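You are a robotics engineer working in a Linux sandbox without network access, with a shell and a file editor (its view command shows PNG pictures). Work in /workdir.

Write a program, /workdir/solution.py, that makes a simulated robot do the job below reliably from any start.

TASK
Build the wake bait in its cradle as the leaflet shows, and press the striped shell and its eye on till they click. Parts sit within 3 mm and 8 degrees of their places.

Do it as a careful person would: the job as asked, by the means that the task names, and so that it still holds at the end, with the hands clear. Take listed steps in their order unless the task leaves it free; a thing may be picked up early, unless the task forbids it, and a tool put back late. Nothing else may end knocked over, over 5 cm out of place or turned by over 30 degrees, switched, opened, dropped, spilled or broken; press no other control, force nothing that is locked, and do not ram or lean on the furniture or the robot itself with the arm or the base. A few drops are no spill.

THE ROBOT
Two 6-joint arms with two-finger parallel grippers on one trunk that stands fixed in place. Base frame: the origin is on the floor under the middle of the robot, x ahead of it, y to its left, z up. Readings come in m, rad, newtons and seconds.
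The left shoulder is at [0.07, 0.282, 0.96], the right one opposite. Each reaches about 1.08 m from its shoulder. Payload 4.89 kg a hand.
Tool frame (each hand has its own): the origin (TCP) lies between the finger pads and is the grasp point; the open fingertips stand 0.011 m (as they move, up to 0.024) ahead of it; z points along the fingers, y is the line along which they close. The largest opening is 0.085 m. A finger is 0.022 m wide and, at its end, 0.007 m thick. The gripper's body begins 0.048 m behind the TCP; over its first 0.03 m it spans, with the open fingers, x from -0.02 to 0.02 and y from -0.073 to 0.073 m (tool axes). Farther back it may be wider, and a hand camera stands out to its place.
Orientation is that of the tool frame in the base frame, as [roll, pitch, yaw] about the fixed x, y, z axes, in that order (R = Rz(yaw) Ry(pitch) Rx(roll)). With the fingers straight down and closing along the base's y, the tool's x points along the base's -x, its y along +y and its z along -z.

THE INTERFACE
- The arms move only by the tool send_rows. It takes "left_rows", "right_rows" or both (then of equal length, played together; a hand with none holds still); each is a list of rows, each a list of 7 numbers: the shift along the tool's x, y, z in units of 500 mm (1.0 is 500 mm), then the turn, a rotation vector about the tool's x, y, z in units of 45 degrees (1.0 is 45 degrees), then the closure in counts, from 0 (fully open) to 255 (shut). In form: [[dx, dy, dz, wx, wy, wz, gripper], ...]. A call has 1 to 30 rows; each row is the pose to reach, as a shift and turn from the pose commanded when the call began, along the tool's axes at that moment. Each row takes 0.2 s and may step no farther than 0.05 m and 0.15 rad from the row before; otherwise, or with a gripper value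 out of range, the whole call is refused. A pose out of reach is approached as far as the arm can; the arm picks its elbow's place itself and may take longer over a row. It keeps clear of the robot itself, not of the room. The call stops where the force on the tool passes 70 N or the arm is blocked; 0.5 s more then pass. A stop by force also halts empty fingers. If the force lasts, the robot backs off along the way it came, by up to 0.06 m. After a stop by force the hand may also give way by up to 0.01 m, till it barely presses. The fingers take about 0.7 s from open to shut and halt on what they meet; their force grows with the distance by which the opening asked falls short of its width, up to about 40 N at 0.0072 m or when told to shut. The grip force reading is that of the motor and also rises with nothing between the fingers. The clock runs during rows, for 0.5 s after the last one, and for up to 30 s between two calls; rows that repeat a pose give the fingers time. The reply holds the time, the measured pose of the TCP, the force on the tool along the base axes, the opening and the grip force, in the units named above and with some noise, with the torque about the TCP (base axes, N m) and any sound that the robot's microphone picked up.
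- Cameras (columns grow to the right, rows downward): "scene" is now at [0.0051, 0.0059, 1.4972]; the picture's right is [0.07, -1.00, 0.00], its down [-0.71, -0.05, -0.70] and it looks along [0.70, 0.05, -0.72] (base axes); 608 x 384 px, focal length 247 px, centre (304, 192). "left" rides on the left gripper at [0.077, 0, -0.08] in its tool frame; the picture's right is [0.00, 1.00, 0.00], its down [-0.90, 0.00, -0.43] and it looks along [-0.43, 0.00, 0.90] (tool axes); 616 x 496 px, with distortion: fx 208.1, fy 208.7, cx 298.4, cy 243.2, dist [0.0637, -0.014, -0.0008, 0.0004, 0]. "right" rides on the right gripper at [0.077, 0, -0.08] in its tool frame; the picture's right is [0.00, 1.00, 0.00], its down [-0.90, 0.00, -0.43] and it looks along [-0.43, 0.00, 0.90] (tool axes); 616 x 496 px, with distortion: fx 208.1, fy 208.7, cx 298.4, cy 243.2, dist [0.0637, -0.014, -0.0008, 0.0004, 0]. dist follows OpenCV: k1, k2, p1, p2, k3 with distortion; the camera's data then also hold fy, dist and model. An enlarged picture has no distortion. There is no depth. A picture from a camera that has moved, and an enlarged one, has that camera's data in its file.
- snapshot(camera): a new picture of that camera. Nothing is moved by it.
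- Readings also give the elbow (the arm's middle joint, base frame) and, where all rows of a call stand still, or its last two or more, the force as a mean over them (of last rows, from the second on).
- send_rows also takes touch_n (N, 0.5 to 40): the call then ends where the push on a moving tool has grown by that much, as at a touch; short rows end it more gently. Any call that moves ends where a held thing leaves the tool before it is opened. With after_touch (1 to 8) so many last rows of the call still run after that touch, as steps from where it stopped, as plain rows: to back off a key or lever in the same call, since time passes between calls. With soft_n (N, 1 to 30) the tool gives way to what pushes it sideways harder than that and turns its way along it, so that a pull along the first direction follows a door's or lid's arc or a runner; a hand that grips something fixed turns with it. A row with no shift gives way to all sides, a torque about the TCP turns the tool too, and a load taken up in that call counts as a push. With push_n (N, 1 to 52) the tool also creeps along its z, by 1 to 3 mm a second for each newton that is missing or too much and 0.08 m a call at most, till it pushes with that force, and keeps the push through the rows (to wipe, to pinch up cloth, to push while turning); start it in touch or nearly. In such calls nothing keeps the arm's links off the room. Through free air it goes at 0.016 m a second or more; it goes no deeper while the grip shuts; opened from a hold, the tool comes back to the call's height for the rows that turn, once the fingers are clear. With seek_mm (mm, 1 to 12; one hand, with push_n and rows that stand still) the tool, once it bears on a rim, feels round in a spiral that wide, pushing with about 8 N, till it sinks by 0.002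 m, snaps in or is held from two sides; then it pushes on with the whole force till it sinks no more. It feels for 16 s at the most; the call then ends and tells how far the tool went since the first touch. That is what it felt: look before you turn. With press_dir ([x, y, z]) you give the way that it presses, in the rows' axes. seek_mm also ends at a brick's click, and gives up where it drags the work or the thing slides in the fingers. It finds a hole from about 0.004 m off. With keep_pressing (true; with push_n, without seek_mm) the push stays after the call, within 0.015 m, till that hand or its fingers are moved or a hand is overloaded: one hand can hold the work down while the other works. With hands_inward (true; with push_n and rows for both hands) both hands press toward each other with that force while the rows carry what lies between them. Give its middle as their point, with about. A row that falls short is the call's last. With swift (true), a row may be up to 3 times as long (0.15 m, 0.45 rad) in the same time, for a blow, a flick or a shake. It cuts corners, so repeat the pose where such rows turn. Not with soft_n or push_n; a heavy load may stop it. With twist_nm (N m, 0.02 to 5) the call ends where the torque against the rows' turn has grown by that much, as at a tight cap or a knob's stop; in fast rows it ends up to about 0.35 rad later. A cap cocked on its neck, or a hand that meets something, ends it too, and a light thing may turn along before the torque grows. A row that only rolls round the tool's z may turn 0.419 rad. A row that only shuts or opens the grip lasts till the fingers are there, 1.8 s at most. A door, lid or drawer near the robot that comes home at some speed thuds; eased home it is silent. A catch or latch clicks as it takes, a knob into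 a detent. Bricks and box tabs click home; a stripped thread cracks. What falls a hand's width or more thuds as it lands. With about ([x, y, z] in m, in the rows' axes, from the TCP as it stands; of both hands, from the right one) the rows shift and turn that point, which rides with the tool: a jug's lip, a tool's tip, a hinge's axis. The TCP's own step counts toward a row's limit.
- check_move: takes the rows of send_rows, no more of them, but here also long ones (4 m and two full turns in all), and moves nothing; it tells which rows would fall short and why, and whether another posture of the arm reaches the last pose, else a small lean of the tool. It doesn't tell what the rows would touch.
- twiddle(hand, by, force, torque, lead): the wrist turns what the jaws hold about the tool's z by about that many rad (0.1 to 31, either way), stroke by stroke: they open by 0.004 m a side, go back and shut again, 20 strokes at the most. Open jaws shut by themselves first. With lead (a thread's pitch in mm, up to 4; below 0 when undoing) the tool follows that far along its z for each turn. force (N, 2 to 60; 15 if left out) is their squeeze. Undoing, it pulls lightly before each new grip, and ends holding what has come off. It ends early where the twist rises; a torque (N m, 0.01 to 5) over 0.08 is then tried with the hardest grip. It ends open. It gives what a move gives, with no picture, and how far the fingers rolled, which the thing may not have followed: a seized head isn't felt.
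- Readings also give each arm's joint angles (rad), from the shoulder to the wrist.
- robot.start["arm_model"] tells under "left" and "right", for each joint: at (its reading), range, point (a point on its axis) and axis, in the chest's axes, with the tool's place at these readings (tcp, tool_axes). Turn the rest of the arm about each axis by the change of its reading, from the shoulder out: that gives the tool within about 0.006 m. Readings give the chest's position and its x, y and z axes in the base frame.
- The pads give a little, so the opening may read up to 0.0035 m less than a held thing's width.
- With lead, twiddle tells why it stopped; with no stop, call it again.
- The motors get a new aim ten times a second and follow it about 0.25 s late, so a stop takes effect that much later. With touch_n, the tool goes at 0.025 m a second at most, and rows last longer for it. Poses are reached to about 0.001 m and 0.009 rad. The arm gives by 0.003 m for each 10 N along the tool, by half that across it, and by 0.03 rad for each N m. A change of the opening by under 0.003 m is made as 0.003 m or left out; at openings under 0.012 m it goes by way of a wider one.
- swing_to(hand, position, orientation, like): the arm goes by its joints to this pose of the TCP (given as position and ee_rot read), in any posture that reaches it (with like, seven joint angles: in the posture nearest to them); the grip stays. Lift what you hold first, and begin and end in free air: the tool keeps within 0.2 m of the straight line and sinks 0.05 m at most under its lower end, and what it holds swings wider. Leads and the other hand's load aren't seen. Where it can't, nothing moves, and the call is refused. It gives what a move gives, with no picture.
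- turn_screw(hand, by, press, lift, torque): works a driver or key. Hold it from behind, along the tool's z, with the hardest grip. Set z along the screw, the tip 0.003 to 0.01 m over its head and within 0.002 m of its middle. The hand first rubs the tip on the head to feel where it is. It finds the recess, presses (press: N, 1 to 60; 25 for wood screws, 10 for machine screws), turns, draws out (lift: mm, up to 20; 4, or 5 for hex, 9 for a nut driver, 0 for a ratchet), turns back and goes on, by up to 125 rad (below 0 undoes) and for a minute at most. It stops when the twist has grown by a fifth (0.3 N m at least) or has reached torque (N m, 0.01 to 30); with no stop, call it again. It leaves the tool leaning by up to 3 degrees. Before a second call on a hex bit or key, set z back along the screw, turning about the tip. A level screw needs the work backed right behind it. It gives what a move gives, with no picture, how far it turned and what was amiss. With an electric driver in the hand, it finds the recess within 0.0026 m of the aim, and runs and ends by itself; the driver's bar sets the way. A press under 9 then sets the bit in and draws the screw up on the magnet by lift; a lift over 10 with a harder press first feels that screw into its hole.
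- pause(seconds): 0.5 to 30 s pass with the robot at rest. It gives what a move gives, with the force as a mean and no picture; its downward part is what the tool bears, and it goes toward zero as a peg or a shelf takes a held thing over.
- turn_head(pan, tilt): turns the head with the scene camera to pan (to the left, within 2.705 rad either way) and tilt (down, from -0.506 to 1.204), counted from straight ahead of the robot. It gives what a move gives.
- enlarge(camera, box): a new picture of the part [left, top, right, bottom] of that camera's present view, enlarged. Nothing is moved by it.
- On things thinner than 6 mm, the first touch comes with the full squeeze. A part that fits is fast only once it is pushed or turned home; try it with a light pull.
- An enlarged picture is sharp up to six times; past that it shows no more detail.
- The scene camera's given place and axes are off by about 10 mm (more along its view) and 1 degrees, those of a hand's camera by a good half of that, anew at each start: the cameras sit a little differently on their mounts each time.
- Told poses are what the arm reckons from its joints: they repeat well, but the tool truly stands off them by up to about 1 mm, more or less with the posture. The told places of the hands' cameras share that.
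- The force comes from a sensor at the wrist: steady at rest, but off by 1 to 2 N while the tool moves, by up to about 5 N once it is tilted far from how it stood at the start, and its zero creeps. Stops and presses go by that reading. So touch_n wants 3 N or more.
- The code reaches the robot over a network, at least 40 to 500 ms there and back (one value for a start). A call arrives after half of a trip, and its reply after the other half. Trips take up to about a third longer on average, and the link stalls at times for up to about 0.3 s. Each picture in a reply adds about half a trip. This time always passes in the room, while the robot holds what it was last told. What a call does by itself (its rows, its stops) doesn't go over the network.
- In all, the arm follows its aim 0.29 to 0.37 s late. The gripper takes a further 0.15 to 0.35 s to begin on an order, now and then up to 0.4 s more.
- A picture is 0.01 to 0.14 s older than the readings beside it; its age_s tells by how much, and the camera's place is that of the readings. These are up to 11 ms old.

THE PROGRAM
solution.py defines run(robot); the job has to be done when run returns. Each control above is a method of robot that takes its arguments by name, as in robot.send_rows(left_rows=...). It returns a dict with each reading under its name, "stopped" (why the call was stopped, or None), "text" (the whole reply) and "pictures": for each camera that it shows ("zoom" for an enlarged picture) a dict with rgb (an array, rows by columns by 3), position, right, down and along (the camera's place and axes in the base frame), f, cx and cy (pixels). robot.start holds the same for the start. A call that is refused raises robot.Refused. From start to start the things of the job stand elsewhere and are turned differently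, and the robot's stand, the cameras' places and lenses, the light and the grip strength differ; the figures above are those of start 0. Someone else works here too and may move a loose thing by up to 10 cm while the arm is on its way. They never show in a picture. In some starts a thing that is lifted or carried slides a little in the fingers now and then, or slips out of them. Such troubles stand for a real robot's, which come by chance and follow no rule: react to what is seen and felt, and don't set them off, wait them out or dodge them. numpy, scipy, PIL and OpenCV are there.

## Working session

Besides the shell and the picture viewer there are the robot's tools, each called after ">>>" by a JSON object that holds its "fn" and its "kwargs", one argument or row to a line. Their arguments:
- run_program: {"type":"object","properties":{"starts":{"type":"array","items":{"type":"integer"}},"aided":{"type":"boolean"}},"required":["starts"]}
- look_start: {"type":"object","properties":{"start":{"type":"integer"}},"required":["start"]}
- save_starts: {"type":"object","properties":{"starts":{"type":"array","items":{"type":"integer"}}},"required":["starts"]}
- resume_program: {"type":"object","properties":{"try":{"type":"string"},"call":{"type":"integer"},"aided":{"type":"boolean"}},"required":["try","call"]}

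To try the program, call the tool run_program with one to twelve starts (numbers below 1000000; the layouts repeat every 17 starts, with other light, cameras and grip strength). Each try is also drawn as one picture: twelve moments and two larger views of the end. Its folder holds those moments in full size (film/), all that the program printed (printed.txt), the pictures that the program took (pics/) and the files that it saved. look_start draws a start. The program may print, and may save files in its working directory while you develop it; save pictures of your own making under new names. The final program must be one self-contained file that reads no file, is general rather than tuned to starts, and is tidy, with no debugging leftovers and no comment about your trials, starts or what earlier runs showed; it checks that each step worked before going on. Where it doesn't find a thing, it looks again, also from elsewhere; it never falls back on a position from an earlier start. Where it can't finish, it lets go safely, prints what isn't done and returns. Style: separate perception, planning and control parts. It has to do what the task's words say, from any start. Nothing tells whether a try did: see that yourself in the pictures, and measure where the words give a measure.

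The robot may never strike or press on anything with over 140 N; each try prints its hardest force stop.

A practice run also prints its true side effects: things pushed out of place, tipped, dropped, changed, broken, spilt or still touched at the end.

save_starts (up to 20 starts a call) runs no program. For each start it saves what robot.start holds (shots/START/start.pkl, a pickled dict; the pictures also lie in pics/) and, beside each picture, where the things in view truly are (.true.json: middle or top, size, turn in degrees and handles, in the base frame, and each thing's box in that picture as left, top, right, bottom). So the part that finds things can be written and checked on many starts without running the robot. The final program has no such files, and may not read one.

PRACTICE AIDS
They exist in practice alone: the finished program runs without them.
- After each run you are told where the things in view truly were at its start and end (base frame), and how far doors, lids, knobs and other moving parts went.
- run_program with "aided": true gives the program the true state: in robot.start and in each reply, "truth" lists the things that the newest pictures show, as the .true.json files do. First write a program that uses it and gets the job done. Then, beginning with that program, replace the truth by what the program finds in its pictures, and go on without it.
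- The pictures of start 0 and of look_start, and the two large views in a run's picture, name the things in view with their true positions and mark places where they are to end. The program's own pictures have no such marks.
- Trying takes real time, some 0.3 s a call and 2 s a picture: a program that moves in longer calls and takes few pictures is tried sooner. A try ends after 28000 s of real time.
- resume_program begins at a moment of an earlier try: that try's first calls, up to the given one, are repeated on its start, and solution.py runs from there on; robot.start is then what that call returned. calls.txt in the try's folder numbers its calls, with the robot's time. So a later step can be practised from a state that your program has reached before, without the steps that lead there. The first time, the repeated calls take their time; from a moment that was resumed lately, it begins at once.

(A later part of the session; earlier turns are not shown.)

```bash
cd /workdir; grep -vE "^\[ *[0-9]+ +[0-9]+\] +(close|large|hints|jaws)" runs/032_start20/trace.txt | cut -c1-210 | sed -n '8,150p'
```

```text
[ 167    73]    fit approach pocketed shell 0.03 moved [ 0.   -0.17 -0.01] 
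[ 167    73] !! pick Trouble the pocketed shell is not where it was
[ 167    73] find_again pocketed shell@[885. 126. 768.]
[ 174    73]    fit confirm pocketed shell 0.04 moved [-0.5  0.3  1.2] rpy [-0.6  0.8  0. ] 
[ 174    74]    plan from_bench pocketed shell@[916. 214. 768.] (0.25 route[L pick(lean 0/2 yaw -93 w53 o64) put(lean 0/0 yaw -89 w53 o57)])
[ 174    74] pick left pocketed shell@[916. 214. 768.] (lean 0/2 yaw -93 w53 o64)
[ 177    74]    fit approach pocketed shell 0.92 moved [ 0.15  0.79 -0.19] 
[ 182    75]    in hand pocketed shell 0.91 [ 8.5 -0.4 11.9] rpy [179.9  -0.4  -0.2] change [ 0.23 -0.4   0.75] [-0.1 -0.4 -0.2] TRUE e10.4 t1
[ 182    75]    plan from_hand 0 route[L put(lean 0/0 yaw -89 w53 o57)]
[ 182    75] insert left <pocketed shell> (lean 0/0 yaw -89 w53 o57)
[ 184    76]    in hand pocketed shell 0.92 [ 8.4 -0.3 12. ] rpy [179.8  -0.3  -0.2] change [-0.14  0.09  0.1 ] [-0.1  0.1 -0. ] TRUE e9.6 t1
[ 185    76]    fit refit_base cradle 1.00 moved [-1.1 -0.9 -0.1] rpy [-0. -0. -0.] 
[ 188    76]    lower touch True F [0.4, 0.3, 0.9] part-seat [0.18 0.   0.86]
[ 191    76]    fit sits pocketed shell 0.92 moved [-0.1 -0.3  1.3] rpy [ 0.5 -0.2  0.2] 
[ 191    76] BUILT pocketed shell
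[ 191    76]    plan from_bench hanger@[952.   8. 758.] (1.79 route[L pick(lean -19/0 yaw -29 w10 o21) put(lean -20/0 yaw 135 w10 o14)])
[ 191    77]    plan from_bench hanger@[ 802. -137.  754.] (4.18 route[L pick(lean 0/0 yaw 89 w2 o13) HANDOVER])
[ 191    78]    plan from_bench hanger@[608.  42. 746.] (3.96 route[R pick(lean 0/0 yaw 148 w2 o13) HANDOVER])
[ 191    80]    plan from_bench hanger@[ 825. -270.  746.] (15.33 route[R pick(lean 9/0 yaw 103 w10 o16) HANDOVER])
[ 191    80] pick left hanger@[952.   8. 758.] (lean -19/0 yaw -29 w10 o21)
[ 194    80]    fit approach hanger 0.92 moved [-0.19 -0.62  0.24] TRUE e1.9 t0
[ 199    81]    in hand hanger 0.98 [ 8.6 -0.2 26.7] rpy [-165.3   13.4   47.3] change [ 0.14 -0.2  -0.64] [ 0.6 -0.2  0.5] TRUE e2.3 t0
[ 199    81]    plan from_hand 0 route[L put(lean -20/0 yaw 136 w10 o14)]
[ 199    81] insert left <nose hanger> (lean -20/0 yaw 136 w10 o14)
[ 202    81]    in hand hanger 0.97 [ 8.8 -0.2 26.4] rpy [-166.1   13.4   45.7] change [ 0.14  0.02 -0.21] [-0.5 -0.6 -1.4] TRUE e0.8 t1
[ 203    82]    fit refit_base pocketed shell 0.97 moved [-0.  -0.   0.7] rpy [1.9 0.2 0.1] 
[ 207    82]    lower touch False F [-0.4, -0.3, 0.2] part-seat [-0.16  0.24  0.77]
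[ 210    82]    fit sits hanger 0.84 moved [ 0.1 -1.2  0.1] rpy [ 1.9 -0.4  0.9] TRUE e1.9 t2
[ 210    82] BUILT nose hanger
[ 210    83]    plan from_bench hanger@[ 802. -137.  754.] (4.04 route[R pick(lean 0/0 yaw 89 w2 o13) HANDOVER])
[ 210    84]    plan from_bench hanger@[608.  42. 746.] (4.04 route[R pick(lean 0/0 yaw 148 w2 o13) HANDOVER])
[ 210    86]    plan from_bench hanger@[ 825. -270.  746.] (15.48 route[R pick(lean 9/0 yaw 103 w10 o16) HANDOVER])
[ 210    86] pick right hanger@[608.  42. 746.] (lean 0/0 yaw 148 w2 o13)
[ 215    86]    fit approach hanger 1.00 moved [0.67 0.03 0.06] TRUE e1.6 t90
[ 220    86]    in hand hanger 1.00 [23.7 -0.3 21.1] rpy [ -90.8   -0.4 -179. ] change [ 0.15 -0.26  0.21] [0.8 0.5 1. ] TRUE e1.6 t90
[ 220    87]    plan from_hand 1 route[R HANDOVER]
[ 220    87] hand_over right route[R HANDOVER]
[ 223    88]    in hand hanger 1.00 [23.7 -0.2 21.2] rpy [ -89.6   -0.1 -179.8] change [-0.01  0.05  0.03] [-1.2 -0.4 -0.8] TRUE e1.8 t49
[ 228    88]    fit hand_over hanger 0.88 moved [-0.2 -0.3 -0.1] rpy [-0.3 -0.  -0.3] TRUE e1.4 t49
[ 234    88]    in hand hanger 0.95 [ 7.6 -0.1 26.6] rpy [ -0.8  -0.9 -45.6] change [-0.38 -0.06  0.27] [-1.2 -0.1 -0.6] TRUE e1.4 t49
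[ 234    88]    plan from_hand 0 route[L put(lean -1/0 yaw 135 w10 o14)]
[ 234    88] insert left <front belly hanger> (lean -1/0 yaw 135 w10 o14)
[ 237    89]    in hand hanger 0.98 [ 7.5 -0.1 26.8] rpy [ -0.7  -0.7 -43.6] change [-0.1  -0.01  0.22] [0.3 0.1 2. ] TRUE e1.2 t2
[ 238    89]    fit refit_base pocketed shell 0.96 moved [-0.3  1.2  0.4] rpy [-1.1  0.1 -0. ] 
[ 242    89]    lower touch False F [0.3, 0.0, 0.4] part-seat [-0.14 -0.14  0.34]
[ 245    89]    fit sits hanger 0.92 moved [ 0.5 -0.2  1.4] rpy [ 0.6 -1.8 -2.7] TRUE e0.6 t2
[ 245    89] BUILT front belly hanger
[ 245    90]    plan from_bench hanger@[ 802. -137.  754.] (4.22 route[L pick(lean 0/0 yaw 89 w2 o13) HANDOVER])
[ 245    92]    plan from_bench hanger@[ 825. -270.  746.] (15.38 route[R pick(lean 9/0 yaw 103 w10 o16) HANDOVER])
[ 245    92] pick left hanger@[ 802. -137.  754.] (lean 0/0 yaw 89 w2 o13)
[ 248    92]    fit approach hanger 1.00 moved [-0.75 -0.11  0.43] TRUE e0.8 t90
[ 253    92]    in hand hanger 1.00 [23.9 -0.2 19.9] rpy [-89.2  -0.4 179.5] change [-0.29 -0.22 -0.26] [-0.8  0.4 -0.5] TRUE e0.7 t91
[ 253    93]    plan from_hand 0 route[L HANDOVER]
[ 253    93] hand_over left route[L HANDOVER]
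[ 255    94]    in hand hanger 1.00 [23.8 -0.2 20.1] rpy [ -90.2   -1.2 -179.8] change [-0.09  0.02  0.22] [1.  0.9 0.7] TRUE e1.2 t130
[ 259    94]    fit hand_over hanger 0.91 moved [-0.3  0.3  0.7] rpy [0.4 0.  0.1] TRUE e1.6 t130
[ 266    94]    in hand hanger 0.96 [ 8.3 -0.2 26.7] rpy [ -0.7   0.  -29. ] change [ 0.35 -0.19  0.42] [-0.6  0.4  1. ] TRUE e0.5 t130
[ 266    94]    plan from_hand 1 route[R put(lean 0/-1 yaw 151 w10 o14)]
[ 266    94] insert right <rear belly hanger> (lean 0/-1 yaw 151 w10 o14)
[ 271    95]    in hand hanger 0.98 [ 8.2 -0.2 26.9] rpy [ -0.5   0.3 -27.8] change [-0.13  0.    0.2 ] [0.3 0.2 1.2] TRUE e1.5 t179
[ 272    95]    fit refit_base pocketed shell 0.96 moved [-0.1 -2.5  0.6] rpy [ 2.2 -0.  -0.5] 
[ 276    95]    lower touch False F [0.7, -0.4, 1.8] part-seat [ 0.02 -0.02 -0.61]
[ 279    95]    fit sits hanger 0.88 moved [-0.7 -0.4  1. ] rpy [ 0.2  0.4 -1.6] TRUE e1.0 t178
[ 279    95] BUILT rear belly hanger
[ 279    97]    plan from_bench hanger@[ 825. -270.  746.] (15.57 route[R pick(lean 9/0 yaw 103 w10 o16) HANDOVER])
[ 279    98]    plan drag hanger@[ 825. -270.  746.] (5.71 (1 (lean 19/0 yaw 103 w0 o40) [-135.   -1.    0.]))
[ 279    98] drag right hanger@[ 825. -270.  746.] (lean 19/0 yaw 103 w0 o40) [-135.   -1.    0.]
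[ 282    98]    fit approach hanger 0.98 moved [0.21 0.06 0.33] TRUE e1.8 t90
[ 285    98]    touched [0.55 0.59 4.88]
[ 288    98] find_again hanger@[ 691. -271.  746.]
[ 295    99]    fit confirm hanger 0.03 moved [-0.4  0.4 -1.1] rpy [-0.6  2.1  1.1] false
[ 295   100] take_stock
[ 360   137]    missing [] rss 732
[ 360   139]    plan from_bench hanger@[ 828. -268.  746.] (15.23 route[R pick(lean -9/0 yaw -76 w10 o21) HANDOVER])
[ 360   139]    plan drag hanger@[ 828. -268.  746.] (5.71 (1 (lean -19/0 yaw -76 w0 o40) [-135.   -1.    0.]))
[ 360   139] drag right hanger@[ 828. -268.  746.] (lean -19/0 yaw -76 w0 o40) [-135.   -1.    0.]
[ 364   140]    fit approach hanger 0.80 moved [-0.64  0.99  0.18] TRUE e1.0 t90
[ 367   140]    touched [ 0.08 -0.18  4.96]
[ 370   140] find_again hanger@[ 692. -268.  746.]
[ 377   141]    fit confirm hanger 0.06 moved [-0.2 -2.1 -0.9] rpy [-0.5  4.2 -0.2] false
[ 377   142] take_stock
[ 435   177]    missing [] rss 732
[ 435   179]    plan from_bench hanger@[ 830. -266.  746.] (16.58 route[R pick(lean 9/0 yaw 104 w10 o21) HANDOVER])
[ 435   180]    plan drag hanger@[ 830. -266.  746.] (5.22 (1 (lean 39/0 yaw 104 w0 o40) [131. -34.   0.]))
[ 435   180] drag right hanger@[ 830. -266.  746.] (lean 39/0 yaw 104 w0 o40) [131. -34.   0.]
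[ 439   180]    fit approach hanger 0.99 moved [0.06 0.69 0.23] TRUE e1.8 t90
[ 442   180]    touched [0.13 0.75 5.13]
[ 445   180] find_again hanger@[ 961. -300.  746.]
[ 452   181]    fit confirm hanger 0.00 moved [-0. -0.  0.] rpy [-0.  0.  0.] false
[ 452   182] take_stock
[ 516   216]    missing [] rss 732
[ 516   217]    plan from_bench hanger@[ 892. -283.  746.] (8.85 route[R pick(lean 10/0 yaw 15 w2 o8) HANDOVER])
[ 516   217] pick right hanger@[ 892. -283.  746.] (lean 10/0 yaw 15 w2 o8)
[ 521   218]    fit approach hanger 1.00 moved [-0.25 -0.2   0.15] TRUE e1.9 t90
[ 526   218]    in hand hanger 1.00 [26.5 -0.  27.6] rpy [-87.    8.1 179.3] change [-0.08 -0.02  0.08] [-2.9  1.9 -1.2] TRUE e1.1 t90
[ 526   219]    plan from_hand 1 route[R HANDOVER]
[ 526   219] hand_over right route[R HANDOVER]
[ 526   219] !! hand_over Trouble there is no free way for the hand
[ 526   219] !! there is no free way for the hand
[ 526   220]    plan from_hand 1 route[R HANDOVER]
[ 526   220] hand_over right route[R HANDOVER]
[ 526   220] !! hand_over Trouble there is no free way for the hand
[ 526   220] !! there is no free way for the hand
[ 526   221]    plan from_hand 1 route[R HANDOVER]
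[ 526   221] hand_over right route[R HANDOVER]
[ 526   221] !! hand_over Trouble there is no free way for the hand
[ 526   221] !! there is no free way for the hand
[ 526   222]    plan from_hand 1 route[R HANDOVER]
[ 526   222] hand_over right route[R HANDOVER]
[ 526   222] !! hand_over Trouble there is no free way for the hand
[ 526   222] !! there is no free way for the hand
[ 526   223]    plan from_hand 1 route[R HANDOVER]
[ 526   223] hand_over right route[R HANDOVER]
[ 526   223] !! hand_over Trouble there is no free way for the hand
[ 526   223] !! there is no free way for the hand
[ 526   224]    plan from_hand 1 route[R HANDOVER]
[ 526   224] hand_over right route[R HANDOVER]
[ 526   224] !! hand_over Trouble there is no free way for the hand
[ 526   224] !! there is no free way for the hand
[ 526   225]    plan from_hand 1 route[R HANDOVER]
[ 526   225] hand_over right route[R HANDOVER]
[ 526   225] !! hand_over Trouble there is no free way for the hand
[ 526   225] !! there is no free way for the hand
[ 526   226]    plan from_hand 1 route[R HANDOVER]
[ 526   226] hand_over right route[R HANDOVER]
[ 526   226] !! hand_over Trouble there is no free way for the hand
[ 526   226] !! there is no free way for the hand
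[ 526   227]    plan from_hand 1 route[R HANDOVER]
[ 526   227] hand_over right route[R HANDOVER]
[ 526   227] !! hand_over Trouble there is no free way for the hand
[ 526   227] !! there is no free way for the hand
[ 526   227]    plan from_hand 1 route[R HANDOVER]
[ 526   227] hand_over right route[R HANDOVER]
[ 526   228] !! hand_over Trouble there is no free way for the hand
[ 526   228] !! there is no free way for the hand
[ 526   228]    plan from_hand 1 route[R HANDOVER]
[ 526   228] hand_over right route[R HANDOVER]
[ 526   229] !! hand_over Trouble there is no free way for the hand
[ 526   229] !! there is no free way for the hand
[ 526   229]    plan from_hand 1 route[R HANDOVER]
[ 526   229] hand_over right route[R HANDOVER]
[ 526   230] !! hand_over Trouble there is no free way for the hand
[ 526   230] !! there is no free way for the hand
```

View /workdir/runs/032_start20/film.png

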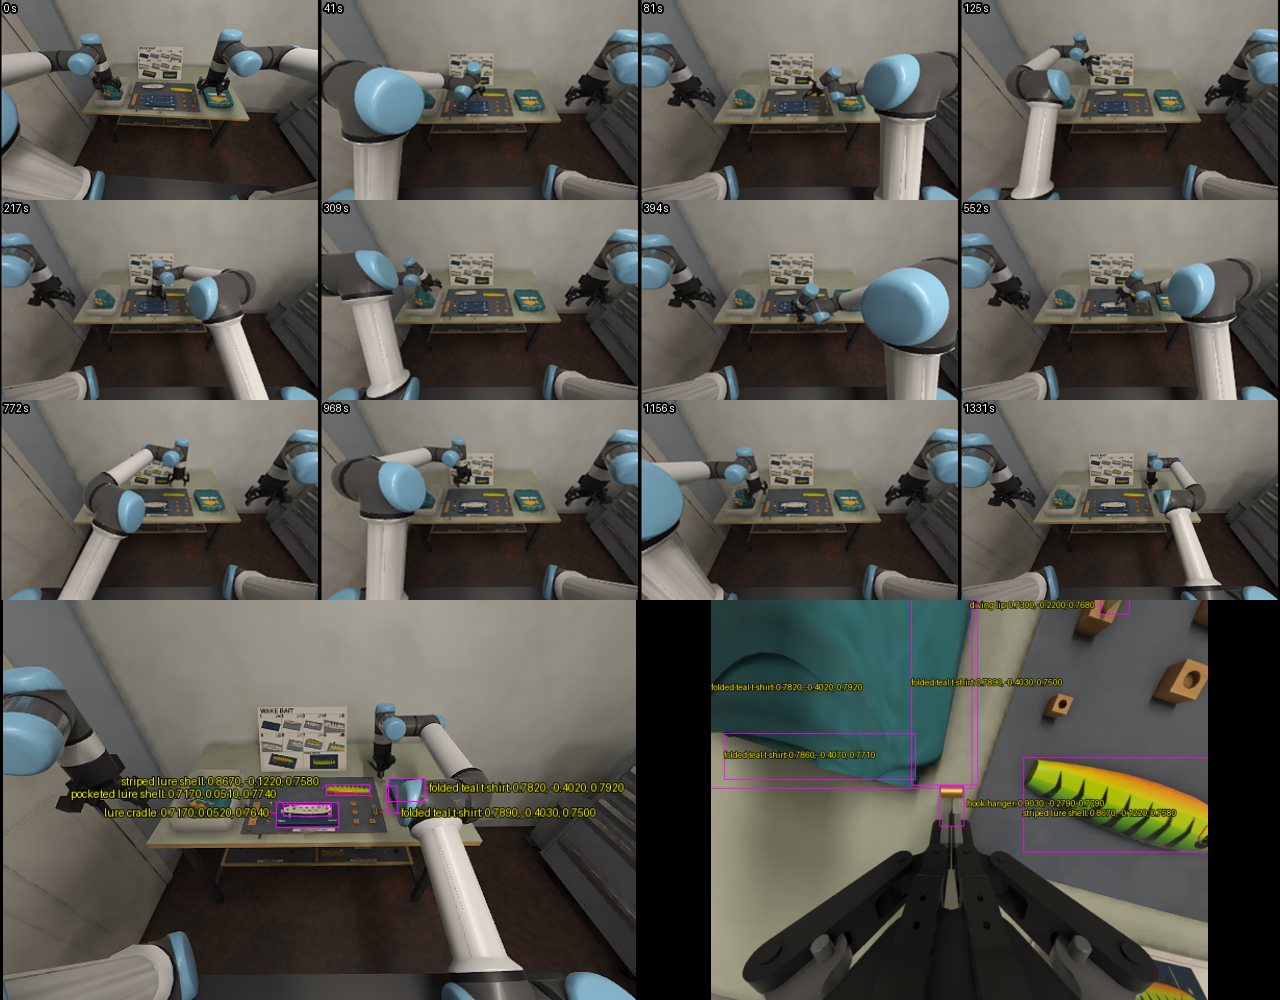

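```bash
cd /workdir; wc -l src/*; cat src/50_kin.py; cat src/80_crew.py
```

```text
   151 src/10_head.py
    76 src/15_solid.py
    73 src/20_hand.py
   129 src/25_kit.py
   126 src/30_view.py
   177 src/34_fit.py
    68 src/36_bench.py
   217 src/38_parts.py
   165 src/40_world.py
   159 src/50_kin.py
   169 src/55_grips.py
   309 src/58_routes.py
   129 src/70_arm.py
    58 src/80_crew.py
   239 src/82_survey.py
   202 src/86_fitter.py
   118 src/90_job.py
  2565 total
# ======================================================================================
# Planning: reach, clearance and paths
# ======================================================================================

class Kinematics:
    """Closed-form joint angles of one arm in its elbow-up posture."""

    def __init__(self, model, chest):
        moving = [0, 1, 3, 4, 5, 6]
        points, axes = np.array(model["point"])[moving] + chest, unit(np.array(model["axis"])[moving])
        tcp, ahead = np.array(model["tcp"]) + chest, np.array(model["tool_axes"][2])
        self.limits = np.array(model["range"])[moving]
        self.base = points[0]
        self.upper, self.fore = (np.linalg.norm(np.cross(points[i + 1] - points[i], axes[1])) for i in (1, 2))
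        self.link = abs((points[5] - points[4]) @ axes[4])
        self.hand = (tcp - points[4]) @ ahead
        self.offset = (tcp - self.hand * ahead - self.base) @ axes[1]
        self.mirror = np.sign(axes[0][2])

    def solve(self, tool):
        """For tool poses: the room left to the limits (m), the shoulder's pan, the hand's roll, and the wrist's joints."""
        ahead = tool[..., :3, 2]
        wrist = place(tool) - self.hand * ahead
        v = wrist - self.base
        pan = np.arctan2(v[..., 1], v[..., 0]) - np.arcsin(np.clip(self.offset / np.hypot(v[..., 0], v[..., 1]), -1, 1))
        forward = np.stack([np.cos(pan), np.sin(pan), 0 * pan], -1)
        side = np.cross(Z, forward)
        link = unit(np.cross(ahead, side))
        inner = wrist - self.link * link
        out, up = ((inner - self.base) * forward).sum(-1), (inner - self.base)[..., 2]
        span = np.hypot(out, up)
        roll = np.arctan2(-(tool[..., :3, 0] * np.cross(link, ahead)).sum(-1), -(tool[..., :3, 0] * link).sum(-1))
        room = np.minimum.reduce([self.upper + self.fore - span, span - 0.25,
                                  0.1 * (self.limits[5, 1] - abs(roll)),
                                  0.1 * (0.93 - abs((ahead * side).sum(-1)))])
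        outer = inner - self.offset * side
        joints = np.stack([wrist, inner, outer, outer + 0.2 * (self.base + 0.1 * Z - outer)], -2)
        return room, pan, roll, joints

    def room(self, tool):
        return self.solve(tool)[0]

    def split(self, tool):
        """A tool pose as its lean (a rotation vector) and its yaw, unwound the way the wrist has to turn."""
        lean = swing(-Z, tool[..., :3, 2])
        _, pan, roll, _ = self.solve(tool)
        near = pan + roll
        return rotvec(lean), near + wrap(heading(inv(lean) @ tool @ DOWN) - near)

    def between(self, start, goal, step, turn_step):
        """Poses on the way from start to goal, the goal included."""
        (lean0, yaw0), (lean1, yaw1) = self.split(start), self.split(goal)
        travel = place(goal) - place(start)
        angle = np.linalg.norm(lean1 - lean0) + abs(yaw1 - yaw0)
        count = max(1, int(np.ceil(max(np.linalg.norm(travel) / step, angle / turn_step))))
        s = np.arange(1, count + 1) / count
        rot = turn(lean0 + s[:, None] * (lean1 - lean0)) @ tool_turn(yaw0 + s * (yaw1 - yaw0))
        return pose(place(start) + s[:, None] * travel, rot[:, :3, :3])


class Terrain:
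    """Heights of what stands on the bench, for asking how near a point comes to anything above a floor level."""

    RADII = np.array([0, 1, 2, 3, 4, 6, 8, 11, 15, 20, 26]) * MM

    def __init__(self, grid, heights, floor):
        self.grid, self.floor = grid, floor
        levels = [np.where(heights > floor + 1.5 * MM, heights, 0).astype(np.float32)]
        for radius, last in zip(self.RADII[1:], self.RADII):
            source, growth = (levels[0], radius) if radius < 5 * MM else (levels[-1], radius - last)
            levels.append(cv2.dilate(source, grid.disc(growth)))
        self.levels = np.stack(levels, -1)
        self.sideways = np.r_[0, self.RADII[:-1] + grid.cell / 2]

    def gap(self, points):
        rows, columns = self.grid.index(points)
        gaps = np.full(rows.shape, self.RADII[-1])
        near = points[..., 2] < self.levels[rows, columns, -1] + self.RADII[-1]
        above = points[near][:, 2:] - self.levels[rows[near], columns[near]]
        gaps[near] = np.hypot(self.sideways, above.clip(0)).min(1)
        return gaps

    def clearance(self, kin, tools, opening, sweep=0.0):
        """How near the hand and wrist come to anything, for each tool pose."""
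        points, berths = hand_points(round(opening / MM), round(sweep / MM))
        wrist = (kin.solve(tools)[3][:, :, None] + WRIST_BULGE).reshape(len(tools), -1, 3)
        return np.minimum((self.gap(apply(tools, points)) - berths).min(1), self.gap(wrist).min(1) - 10 * MM)


def cheapest(costs, size=60):
    """The indices of the finite costs from the least upward, in batches."""
    order = np.argsort(costs)[:np.isfinite(costs).sum()]
    return [order[i:i + size] for i in range(0, len(order), size)]


def arm_cloud(kin, tool, opening):
    """A search tree of points over a hand and its wrist."""
    wrist = (kin.solve(tool)[3][:, None] + np.vstack([WRIST_BULGE, -WRIST_BULGE])).reshape(-1, 3)
    return cKDTree(np.vstack([apply(tool, hand_points(round(opening / MM))[0]), wrist]))


def plan_path(kin, start, goal, opening, terrain, other, load=np.zeros((1, 3))):
    """Tool poses that lead from start to goal clear of the terrain and of the other arm's points.

    The load is given as points in the tool's frame.
    """
    def gaps(tools):
        near = np.vstack([hand_points(round(opening / MM))[0][::7], load])
        apart = other.query(apply(tools, near), distance_upper_bound=0.03)[0].min(1)
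        return np.minimum.reduce([terrain.clearance(kin, tools, opening), terrain.gap(apply(tools, load)).min(1), apart])

    def raised(tool, height, retreat):
        return nudged(tool, np.r_[unit((kin.base - place(tool)) * [1, 1, 0]) * retreat + max(height - tool[2, 3], 0) * Z, 0 * X])

    def sideways(tools, tool):
        return np.linalg.norm((place(tools) - place(tool))[:, :2], axis=1) + 0.1 * np.linalg.norm(rotvec(tools @ inv(tool)), axis=1)

    start_gap, goal_gap = gaps(np.array([start, goal]))
    low, high = sorted((start[2, 3], goal[2, 3]))
    heights = [0, *(low + np.array([0.02, 0.045, 0.08, 0.12, 0.17])), high, high + 0.05]
    for retreat, height in itertools.product((0, 0.06, 0.15, 0.25), sorted(heights)):
        stops = [start, raised(start, height, 0), raised(start, height, retreat),
                 raised(goal, height, retreat), raised(goal, height, 0), goal]
        if retreat > 0.1:
            stops[1], stops[4] = raised(start, start[2, 3] + 0.02, 0), raised(goal, goal[2, 3] + 0.02, 0)
        legs = [(a, b) for a, b in zip(stops, stops[1:]) if not np.allclose(a, b)] or [(start, goal)]
        fine = np.vstack([kin.between(a, b, 0.008, 0.06) for a, b in legs])
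        if kin.room(fine).min() < min(1 * MM, kin.room(start) - MM):
            continue
        needed = np.minimum(start_gap + 0.2 * sideways(fine, start), goal_gap + 0.2 * sideways(fine, goal)) - MM
        if (gaps(fine) >= np.minimum(needed, 12 * MM)).all():
            return np.vstack([[*kin.between(a, b, 0.035, 0.12), b] for a, b in legs])
    raise Trouble("there is no free way for the hand")


def plan_view(kin, mount, yaw, target, direction, reach, terrain, bearing=0.12):
    """A tool pose of about this yaw whose camera sees a target from about the given direction and distance.

    Bearing is the angle from the tool's z toward the fingers at which the target should appear.
    Returns the pose and its cost, which is infinite if there is none.
    """
    rays = tilts(((0.15, 6), (0.3, 8), (0.5, 10), (0.75, 12)))[:, :3, :3] @ unit(direction)
    open_to_sight = terrain.gap(target + rays[:, None] * np.linspace(0.05, reach, 30)[:, None]).min(1) > 0
    rays = rays[(rays[:, 2] > 0.45) & (open_to_sight | ~open_to_sight.any())]
    turns = pairs(tilts(((0.2, 6), (0.4, 10), (0.6, 12))), spins(24) @ DOWN)[:, :3, :3]
    rays, turns = np.repeat(rays, len(turns), 0), np.tile(turns, (len(rays), 1, 1))
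    tools = pose(target + reach * rays - turns @ place(mount), turns)
    local = -np.einsum("nji,nj->ni", turns, rays)
    off = np.hypot(1.5 * (np.arctan2(-local[:, 0], local[:, 2]) - bearing), np.arctan2(local[:, 1], local[:, 2]))
    room, pan, roll, _ = kin.solve(tools)
    cost = (4 * angle_between(rays, direction) + 3 * off ** 2 + 0.5 * angle_between(turns[:, :, 2], -Z)
            + 0.15 * abs(pan + roll - yaw) + 0.3 * ramp(room, 0.03, 0.005))
    for batch in cheapest(np.where((room > 5 * MM) & (off < 0.45), cost, np.inf)):
        free = batch[terrain.clearance(kin, tools[batch], FULL_OPENING) > 14 * MM]
        if len(free):
            return tools[free[0]], cost[free[0]]
    return None, np.inf


# ======================================================================================
# Control: both arms at the bench
# ======================================================================================

class Crew:
    """The two arms, of which one works while the other waits at home."""

    def __init__(self, arms, bench):
        self.arms, self.bench = arms, bench
        self.planner = Planner([arm.kin for arm in arms], [arm.home for arm in arms], bench)

    def partner(self, arm):
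        return self.arms[arm is self.arms[0]]

    def holder(self):
        return next((arm for arm in self.arms if arm.load), None)

    def heard_click(self):
        """Whether something has snapped in since this was last asked."""
        clicked = any("snap" in arm.heard for arm in self.arms)
        for arm in self.arms:
            arm.heard = ""
        return clicked

    def travel(self, arm, goal, alone=True):
        """Move a hand through free air, by way of its home if there is no other way."""
        other = self.partner(arm)
        if alone:
            self.park(other)
        load = apply(arm.load.held, arm.load.shape.bulk[::3]) if arm.load else np.zeros((1, 3))
        path = functools.partial(plan_path, arm.kin, opening=arm.opening, terrain=self.planner.terrain(),
                                 other=arm_cloud(other.kin, other.tool, other.opening), load=load)
        try:
            poses = path(arm.tool, goal)
        except Trouble:
            poses = np.vstack([path(arm.tool, arm.home), path(arm.home, goal)])
        arm.follow(poses)

    def park(self, arm):
        if distance(arm.tool, arm.home) > 0.02:
            self.travel(arm, arm.home, alone=False)

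    def view(self, target, direction, reach, span, arm=None, yaw=None, bearing=0.12):
        """A picture of a point from about this direction and distance, by the arm that is best placed for it."""
        options = []
        for each in [arm] if arm else self.arms:
            tool, cost = plan_view(each.kin, each.camera.mount, each.kin.split(each.tool)[1] if yaw is None else yaw,
                                   target, direction, reach, self.planner.terrain(), bearing)
            cost += 0.8 * (distance(each.tool, each.home) < 0.02) + 2 * max(abs(target[1] - each.kin.base[1]) - 0.45, 0)
            options.append((cost, tool, each))
        _, tool, arm = cheaper(*options)
        if tool is None:
            raise Trouble("no camera can get a view there")
        self.travel(arm, tool)
        arm.jaws(FULL_OPENING)
        return arm.look(target, span)
```

```bash
cd /workdir; cat src/90_job.py; cat dev/plib.py; cat dev/lib.py
```

```text
# ======================================================================================
# The job
# ======================================================================================

class Job:
    """Works through the steps of the leaflet, one action at a time, each chosen by what is known of the bench."""

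    EFFORT_PER_STEP, EFFORT_OF_STOCKTAKING = 56, 10

    def __init__(self, crew):
        self.crew, self.bench, self.planner = crew, crew.bench, crew.planner
        self.surveyor = Surveyor(crew)
        self.fitter = Fitter(crew, self.surveyor)
        self.inspected = False

    def build(self):
        for preparation in (self.surveyor.calibrate, self.surveyor.find_board):
            if not any(self.attempt(preparation) for _ in range(4)):
                raise Trouble("the bench cannot be made out")
        effort = collections.Counter()
        while self.bench.pending():
            step = self.bench.pending()[0]
            if step not in effort:
                self.planner.given_up.clear()
            effort[step] += self.EFFORT_OF_STOCKTAKING if self.bench.stale and not self.crew.holder() else 1
            if effort[step] > self.EFFORT_PER_STEP:
                raise Trouble(f"the {step.name} failed too often")
            self.attempt(self.advance, step)

    def attempt(self, action, *arguments):
        """Carry out an action and return whether it worked; where it fails, note what has to be looked at again."""
        try:
            action(*arguments)
            return True
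        except (Trouble, ValueError) as trouble:
            print(f"Setback: {trouble}.")
            self.inspected = False
            self.bench.stale |= isinstance(trouble, (Surprise, ValueError))
            if isinstance(trouble, Slip):
                self.fitter.write_off(trouble.arm)
            return False

    def advance(self, step):
        bench, holder = self.bench, self.crew.holder()
        unseen = [part for part in bench.loose if not part.support]
        placed = [part for part in bench.loose if part.shape is step.shape and bench.seated(step, part.pose)]
        if holder:
            self.carry_on(holder, step)
        elif bench.stale:
            self.surveyor.take_stock()
        elif unseen:
            self.surveyor.find_again(unseen[0])
        elif step in bench.built:
            self.fitter.press(step)
        elif placed and self.fitter.vain_presses < 2:
            bench.build(step, placed[0])
        elif step is UPPER_SHELL and not self.inspected and not any(map(bench.over_cradle, bench.loose)):
            self.inspected = self.surveyor.inspect()
        else:
            self.fetch(step)

    def fetch(self, step):
        """Pick up the handiest part for a step, one that lies on the cradle first, or move it to where it can be gripped."""
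        parts = [part for part in self.bench.loose if part.shape is step.shape]
        if not parts:
            raise Surprise(f"there is no {step.shape.name} to be seen")
        options = []
        for part in [part for part in parts if self.bench.over_cradle(part)] or parts:
            options.append((*self.planner.from_bench(part, step), part))
            if options[-1][0] < 1.5:
                break
        cost, route, part = cheaper(*options)
        if part.shape in SHELLS and cost > 3 and (raking := self.planner.rake(part)[1]):
            hand, stance, pull = raking
            self.fitter.rake(self.crew.arms[hand], part, stance, pull)
        elif cost > (20 if part.shape in SHELLS else 13) and (dragging := self.planner.drag(part)[1]):
            hand, stance, move = dragging
            self.fitter.drag(self.crew.arms[hand], part, stance, move)
        elif route:
            self.fitter.pick(self.crew.arms[route.hand], part, route.pick)
        else:
            raise Surprise(f"no hand gets at the {part.shape.name}")

    def carry_on(self, arm, step):
        """Put in the part that a hand holds, pass it on, or set it aside."""
        route = None
        if not self.bench.stale and arm.load.tries > 0:
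            route = self.planner.from_hand(self.crew.arms.index(arm), arm.tool, arm.load, step)
        if route and route.put:
            self.fitter.insert(arm, step, route.put)
        elif route and route.handover:
            self.fitter.hand_over(arm, route)
        else:
            self.fitter.set_down(arm)

    def finish(self):
        """Set down what is still held, take the hands away, and tell what is not done."""
        for arm in self.crew.arms:
            if arm.load:
                self.attempt(self.fitter.set_down, arm)
        for arm in self.crew.arms:
            self.attempt(self.crew.park, arm)
        left = ", ".join(step.name for step in self.bench.pending())
        print(f"Not done: {left}." if left else "The wake bait is built; the striped shell and the eye have clicked.")


def run(robot):
    arms, job = [Arm(robot, side) for side in ("left", "right")], None
    try:
        for arm in arms:
            arm.follow(arm.kin.between(arm.tool, arm.home, 0.035, 0.1))
        job = Job(Crew(arms, Bench(sight_cradle(robot))))
        job.build()
    except Trouble as trouble:
        print(f"Stopped: {trouble}." + ("" if job else " Nothing is built."))
    finally:
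        if job:
            job.finish()
"""planner helpers on top of lib.py"""
exec(open('/workdir/dev/lib.py').read())
HOMES=[pose([0.42,s*0.45,1.08])@DOWN for s in(1,-1)]
def kins(s):
    d=pickle.load(open(f'/workdir/shots/{s%17}/start.pkl','rb')); return [Kinematics(d['arm_model'][h],np.array(d['chest position'])) for h in('left','right')]
def rkins(run):
    d=next(stream(f'/workdir/runs/{run}/tape.pkl')); return [Kinematics(d['arm_model'][h],np.array(d['chest position'])) for h in('left','right')]
def bench_at(run,n):
    """the bench as recorded at the last record up to call n"""
    fixed=last=None
    for r in stream(f'/workdir/runs/{run}/log.pkl'):
        if r['n']>n: break
        if r['what']=='sweep': fixed=r['after']['fixed']
        else: last=r['bench']
    b=mkbench(dict(last,fixed=fixed))
    for p in b.loose:
        if p.shape is BALL: b.loose.remove(p); b.add(p)
    return b
def say(r):
    if r is None or r.pick is None: return 'NONE'
    L=lambda st:'lean %d/%d yaw %d o%d'%(np.degrees(np.arcsin(st.tool[2,0])),np.degrees(np.arcsin(st.tool[2,1])),np.degrees(heading(st.tool@DOWN)),st.opening*1e3)
    h=place(inv(r.pick.tool)@r.pick.part)*1e3
    t='LR'[r.hand]+' w%.0f '%(r.pick.width*1e3)+L(r.pick)+' u%.0f v%.0f'%(h[0],tip_reach(r.pick.width)*1e3-h[2])
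    if r.put: t+=' put '+L(r.put)
    elif r.handover: t+=' HANDOVER %d'%(np.degrees(angle_between(r.handover[0].tool[:3,2],r.handover[1].tool[:3,2])))
    else: t+=' LIFT'
    return t
def near(b,xy): return min(b.loose,key=lambda p:np.linalg.norm(place(p.pose)[:2]*1e3-xy))
def hmap(b,c=None,half=0.08,sc=4):
    h=b.heights()-b.table; im=cv2.applyColorMap((np.sqrt(h.clip(0,.12)/.12)*255).astype(np.uint8),cv2.COLORMAP_TURBO)[...,::-1]
    if c is not None: r,k=b.grid.index(c); n=int(half*1e3); im=cv2.resize(im[max(r-n,0):r+n,max(k-n,0):k+n],None,fx=sc,fy=sc,interpolation=0)
    return np.ascontiguousarray(im.transpose(1,0,2)[::-1,::-1])
"""offline library: current src + loaders of run logs"""
import sys,os,glob,pickle,time
exec(''.join(open(f).read() for f in sorted(glob.glob('/workdir/src/*.py'))))
sys.path.insert(0,'/workdir/dev')
from show import montage,bright
np.set_printoptions(precision=2,suppress=True,linewidth=190)
def desc(T): return f"{(place(T)*1e3).round(1)} rpy {Rotation.from_matrix(T[:3,:3]).as_euler('xyz',degrees=True).round(1)}"
def stream(path):
    with open(path,'rb') as f:
        while True:
            try: yield pickle.load(f)
            except (EOFError,pickle.UnpicklingError): return
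@functools.lru_cache(maxsize=2)
def tape(run): return list(stream(f'/workdir/runs/{run}/tape.pkl'))
class Lens: correction=np.eye(4)
def mkview(run,l):
    r=tape(run)[l['n']][2]; p=r['pictures']['zoom']; c=l['camera']; L=Lens(); L.board_colour=l['colour']
    v=View(dict(p,rgb=cv2.imdecode(p['rgb'],cv2.IMREAD_COLOR),position=c[:3,3],right=c[:3,0],down=c[:3,1],along=c[:3,2]),L,hand_solids(l['tool'],l['opening']))
    v.tool=l['tool']; v.truth=r.get('truth',[]); v.n=l['n']; return v
BYNAME={s.name:s for s in PINCHES}; STEP={s.name:s for s in STEPS}
def mkbench(d):
    b=Bench(d['cradle']); b.lay_out(d['board']); b.lure=d['lure']; b.fixed=b.flat.copy() if d['fixed'] is None else d['fixed']
    b.built=[STEP[n] for n in d['built']]; b.clicked=[STEP[n] for n in d['clicked']]; b.loose=[Fit(BYNAME[n],P,s) for n,P,s in d['loose']]; return b
def records(run,what=None,ns=None):
    for r in stream(f'/workdir/runs/{run}/log.pkl'):
        if (what is None or r['what'] in what) and (ns is None or r['n'] in ns):
            r['views']=[mkview(run,l) for l in r['views']]; r['run']=run; r['truth']=T=[]
            for v in r['views']:
                for t in v.truth:
                    if all(t['name']!=o['name'] or np.linalg.norm(np.subtract(t['centre'],o['centre']))>0.004 for o in T): T.append(t)
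            for k in('shape','kind'):
                if k in r: r[k]=globals()[r[k]]
            yield r
def centre(shape,at): return apply(at,[0.012,0,0]) if shape is HANGER else place(at)
def terr(shape,at,truth):
    T=[(np.linalg.norm(centre(shape,at)-t['centre']),i) for i,t in enumerate(truth) if shape.name.split()[0] in t['name']]
    return (min(T)[0]*1e3,truth[min(T)[1]]) if T else (999,None)
def overlay(view,items,sc=1,step=1e-3,blockers=()):
    im=cv2.resize(bright(view.rgb),None,fx=sc,fy=sc,interpolation=cv2.INTER_CUBIC)
    for shape,at in items:
        m=marks(shape,at,view,step,blockers)
        for u,k in zip(view.project(apply(at,m.points)),m.kind): cv2.circle(im,tuple(((u+.5)*sc*16-8).astype(int)),12,[(0,255,255),(255,0,255),(0,255,0)][k],-1,cv2.LINE_AA,4)
    return im
def logged(): return sorted(os.path.basename(os.path.dirname(p)) for p in glob.glob('/workdir/runs/*/log.pkl') if p>'/workdir/runs/027')
OLD=[0,2,3,5,6,7,8,10,11,13,16]
def old(s):
    import json
    d=pickle.load(open(f'/workdir/runs/{"024" if s!=8 else "023"}_start{s}/out.pkl','rb')); R=pickle.load(open('/workdir/dev/recal.pkl','rb'))[s]; L=[]
    for (c,b),c2 in zip(d['lens'],R[1]): l=Lens(); l.correction=c2; l.board_colour=b; L.append(l)
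    def mk(l):
        c=l['told']; v=View(dict(l,position=c[:3,3],right=c[:3,0],down=c[:3,1],along=c[:3,2]),L[l['lens']],hand_solids(l['tool'],FULL_OPENING)); v.tool=l['tool']; return v
    V=[mk(l) for l in d['survey']]
    c,bo,fx,LL=pickle.load(open(f'/workdir/dev/bench{s}.pkl','rb'))
    pts=apply(bo,corners(np.linspace(-.16,.16,17),np.linspace(-.27,.27,28),(0,)))
    for l in L: l.board_colour=median_colour([v for v in V if v.lens is l],pts)
    th={}
    for cam in ('scene','right','left'):
        for t in json.load(open(f'/workdir/shots/{s}/pics/000_{cam}.true.json'))['things']: th[(t['name'],tuple(t['centre']))]=t
    T=list(th.values()); bench=dict(cradle=c,board=bo,lure=c@shift(z=SHELL_DEPTH),fixed=fx,built=[],clicked=[],loose=[(n,P,1) for n,P in LL if 'shell' in n])
    out=[dict(what='sweep',run=f'old{s}',n=0,views=V,truth=T,bench=dict(bench,loose=[]),after=bench)]
    for i,(t,ls) in enumerate(d['close']):
        sh=[x for x in PINCHES if x.name in t['name']][0]; spot=np.array(t['centre'])
        if sh is HANGER:
            P=[P for n,P in LL if n=='hanger' and np.linalg.norm(centre(HANGER,P)-spot)<0.008]
            spot=place(P[0]) if P else spot
        out.append(dict(what='close',run=f'old{s}',n=i,views=[mk(l) for l in ls],truth=T,bench=bench,kind=sh,spot=spot))
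    return out
def everything(what):
    for s in OLD: yield from (r for r in old(s) if r['what'] in what)
    for run in logged(): yield from records(run,what)
```

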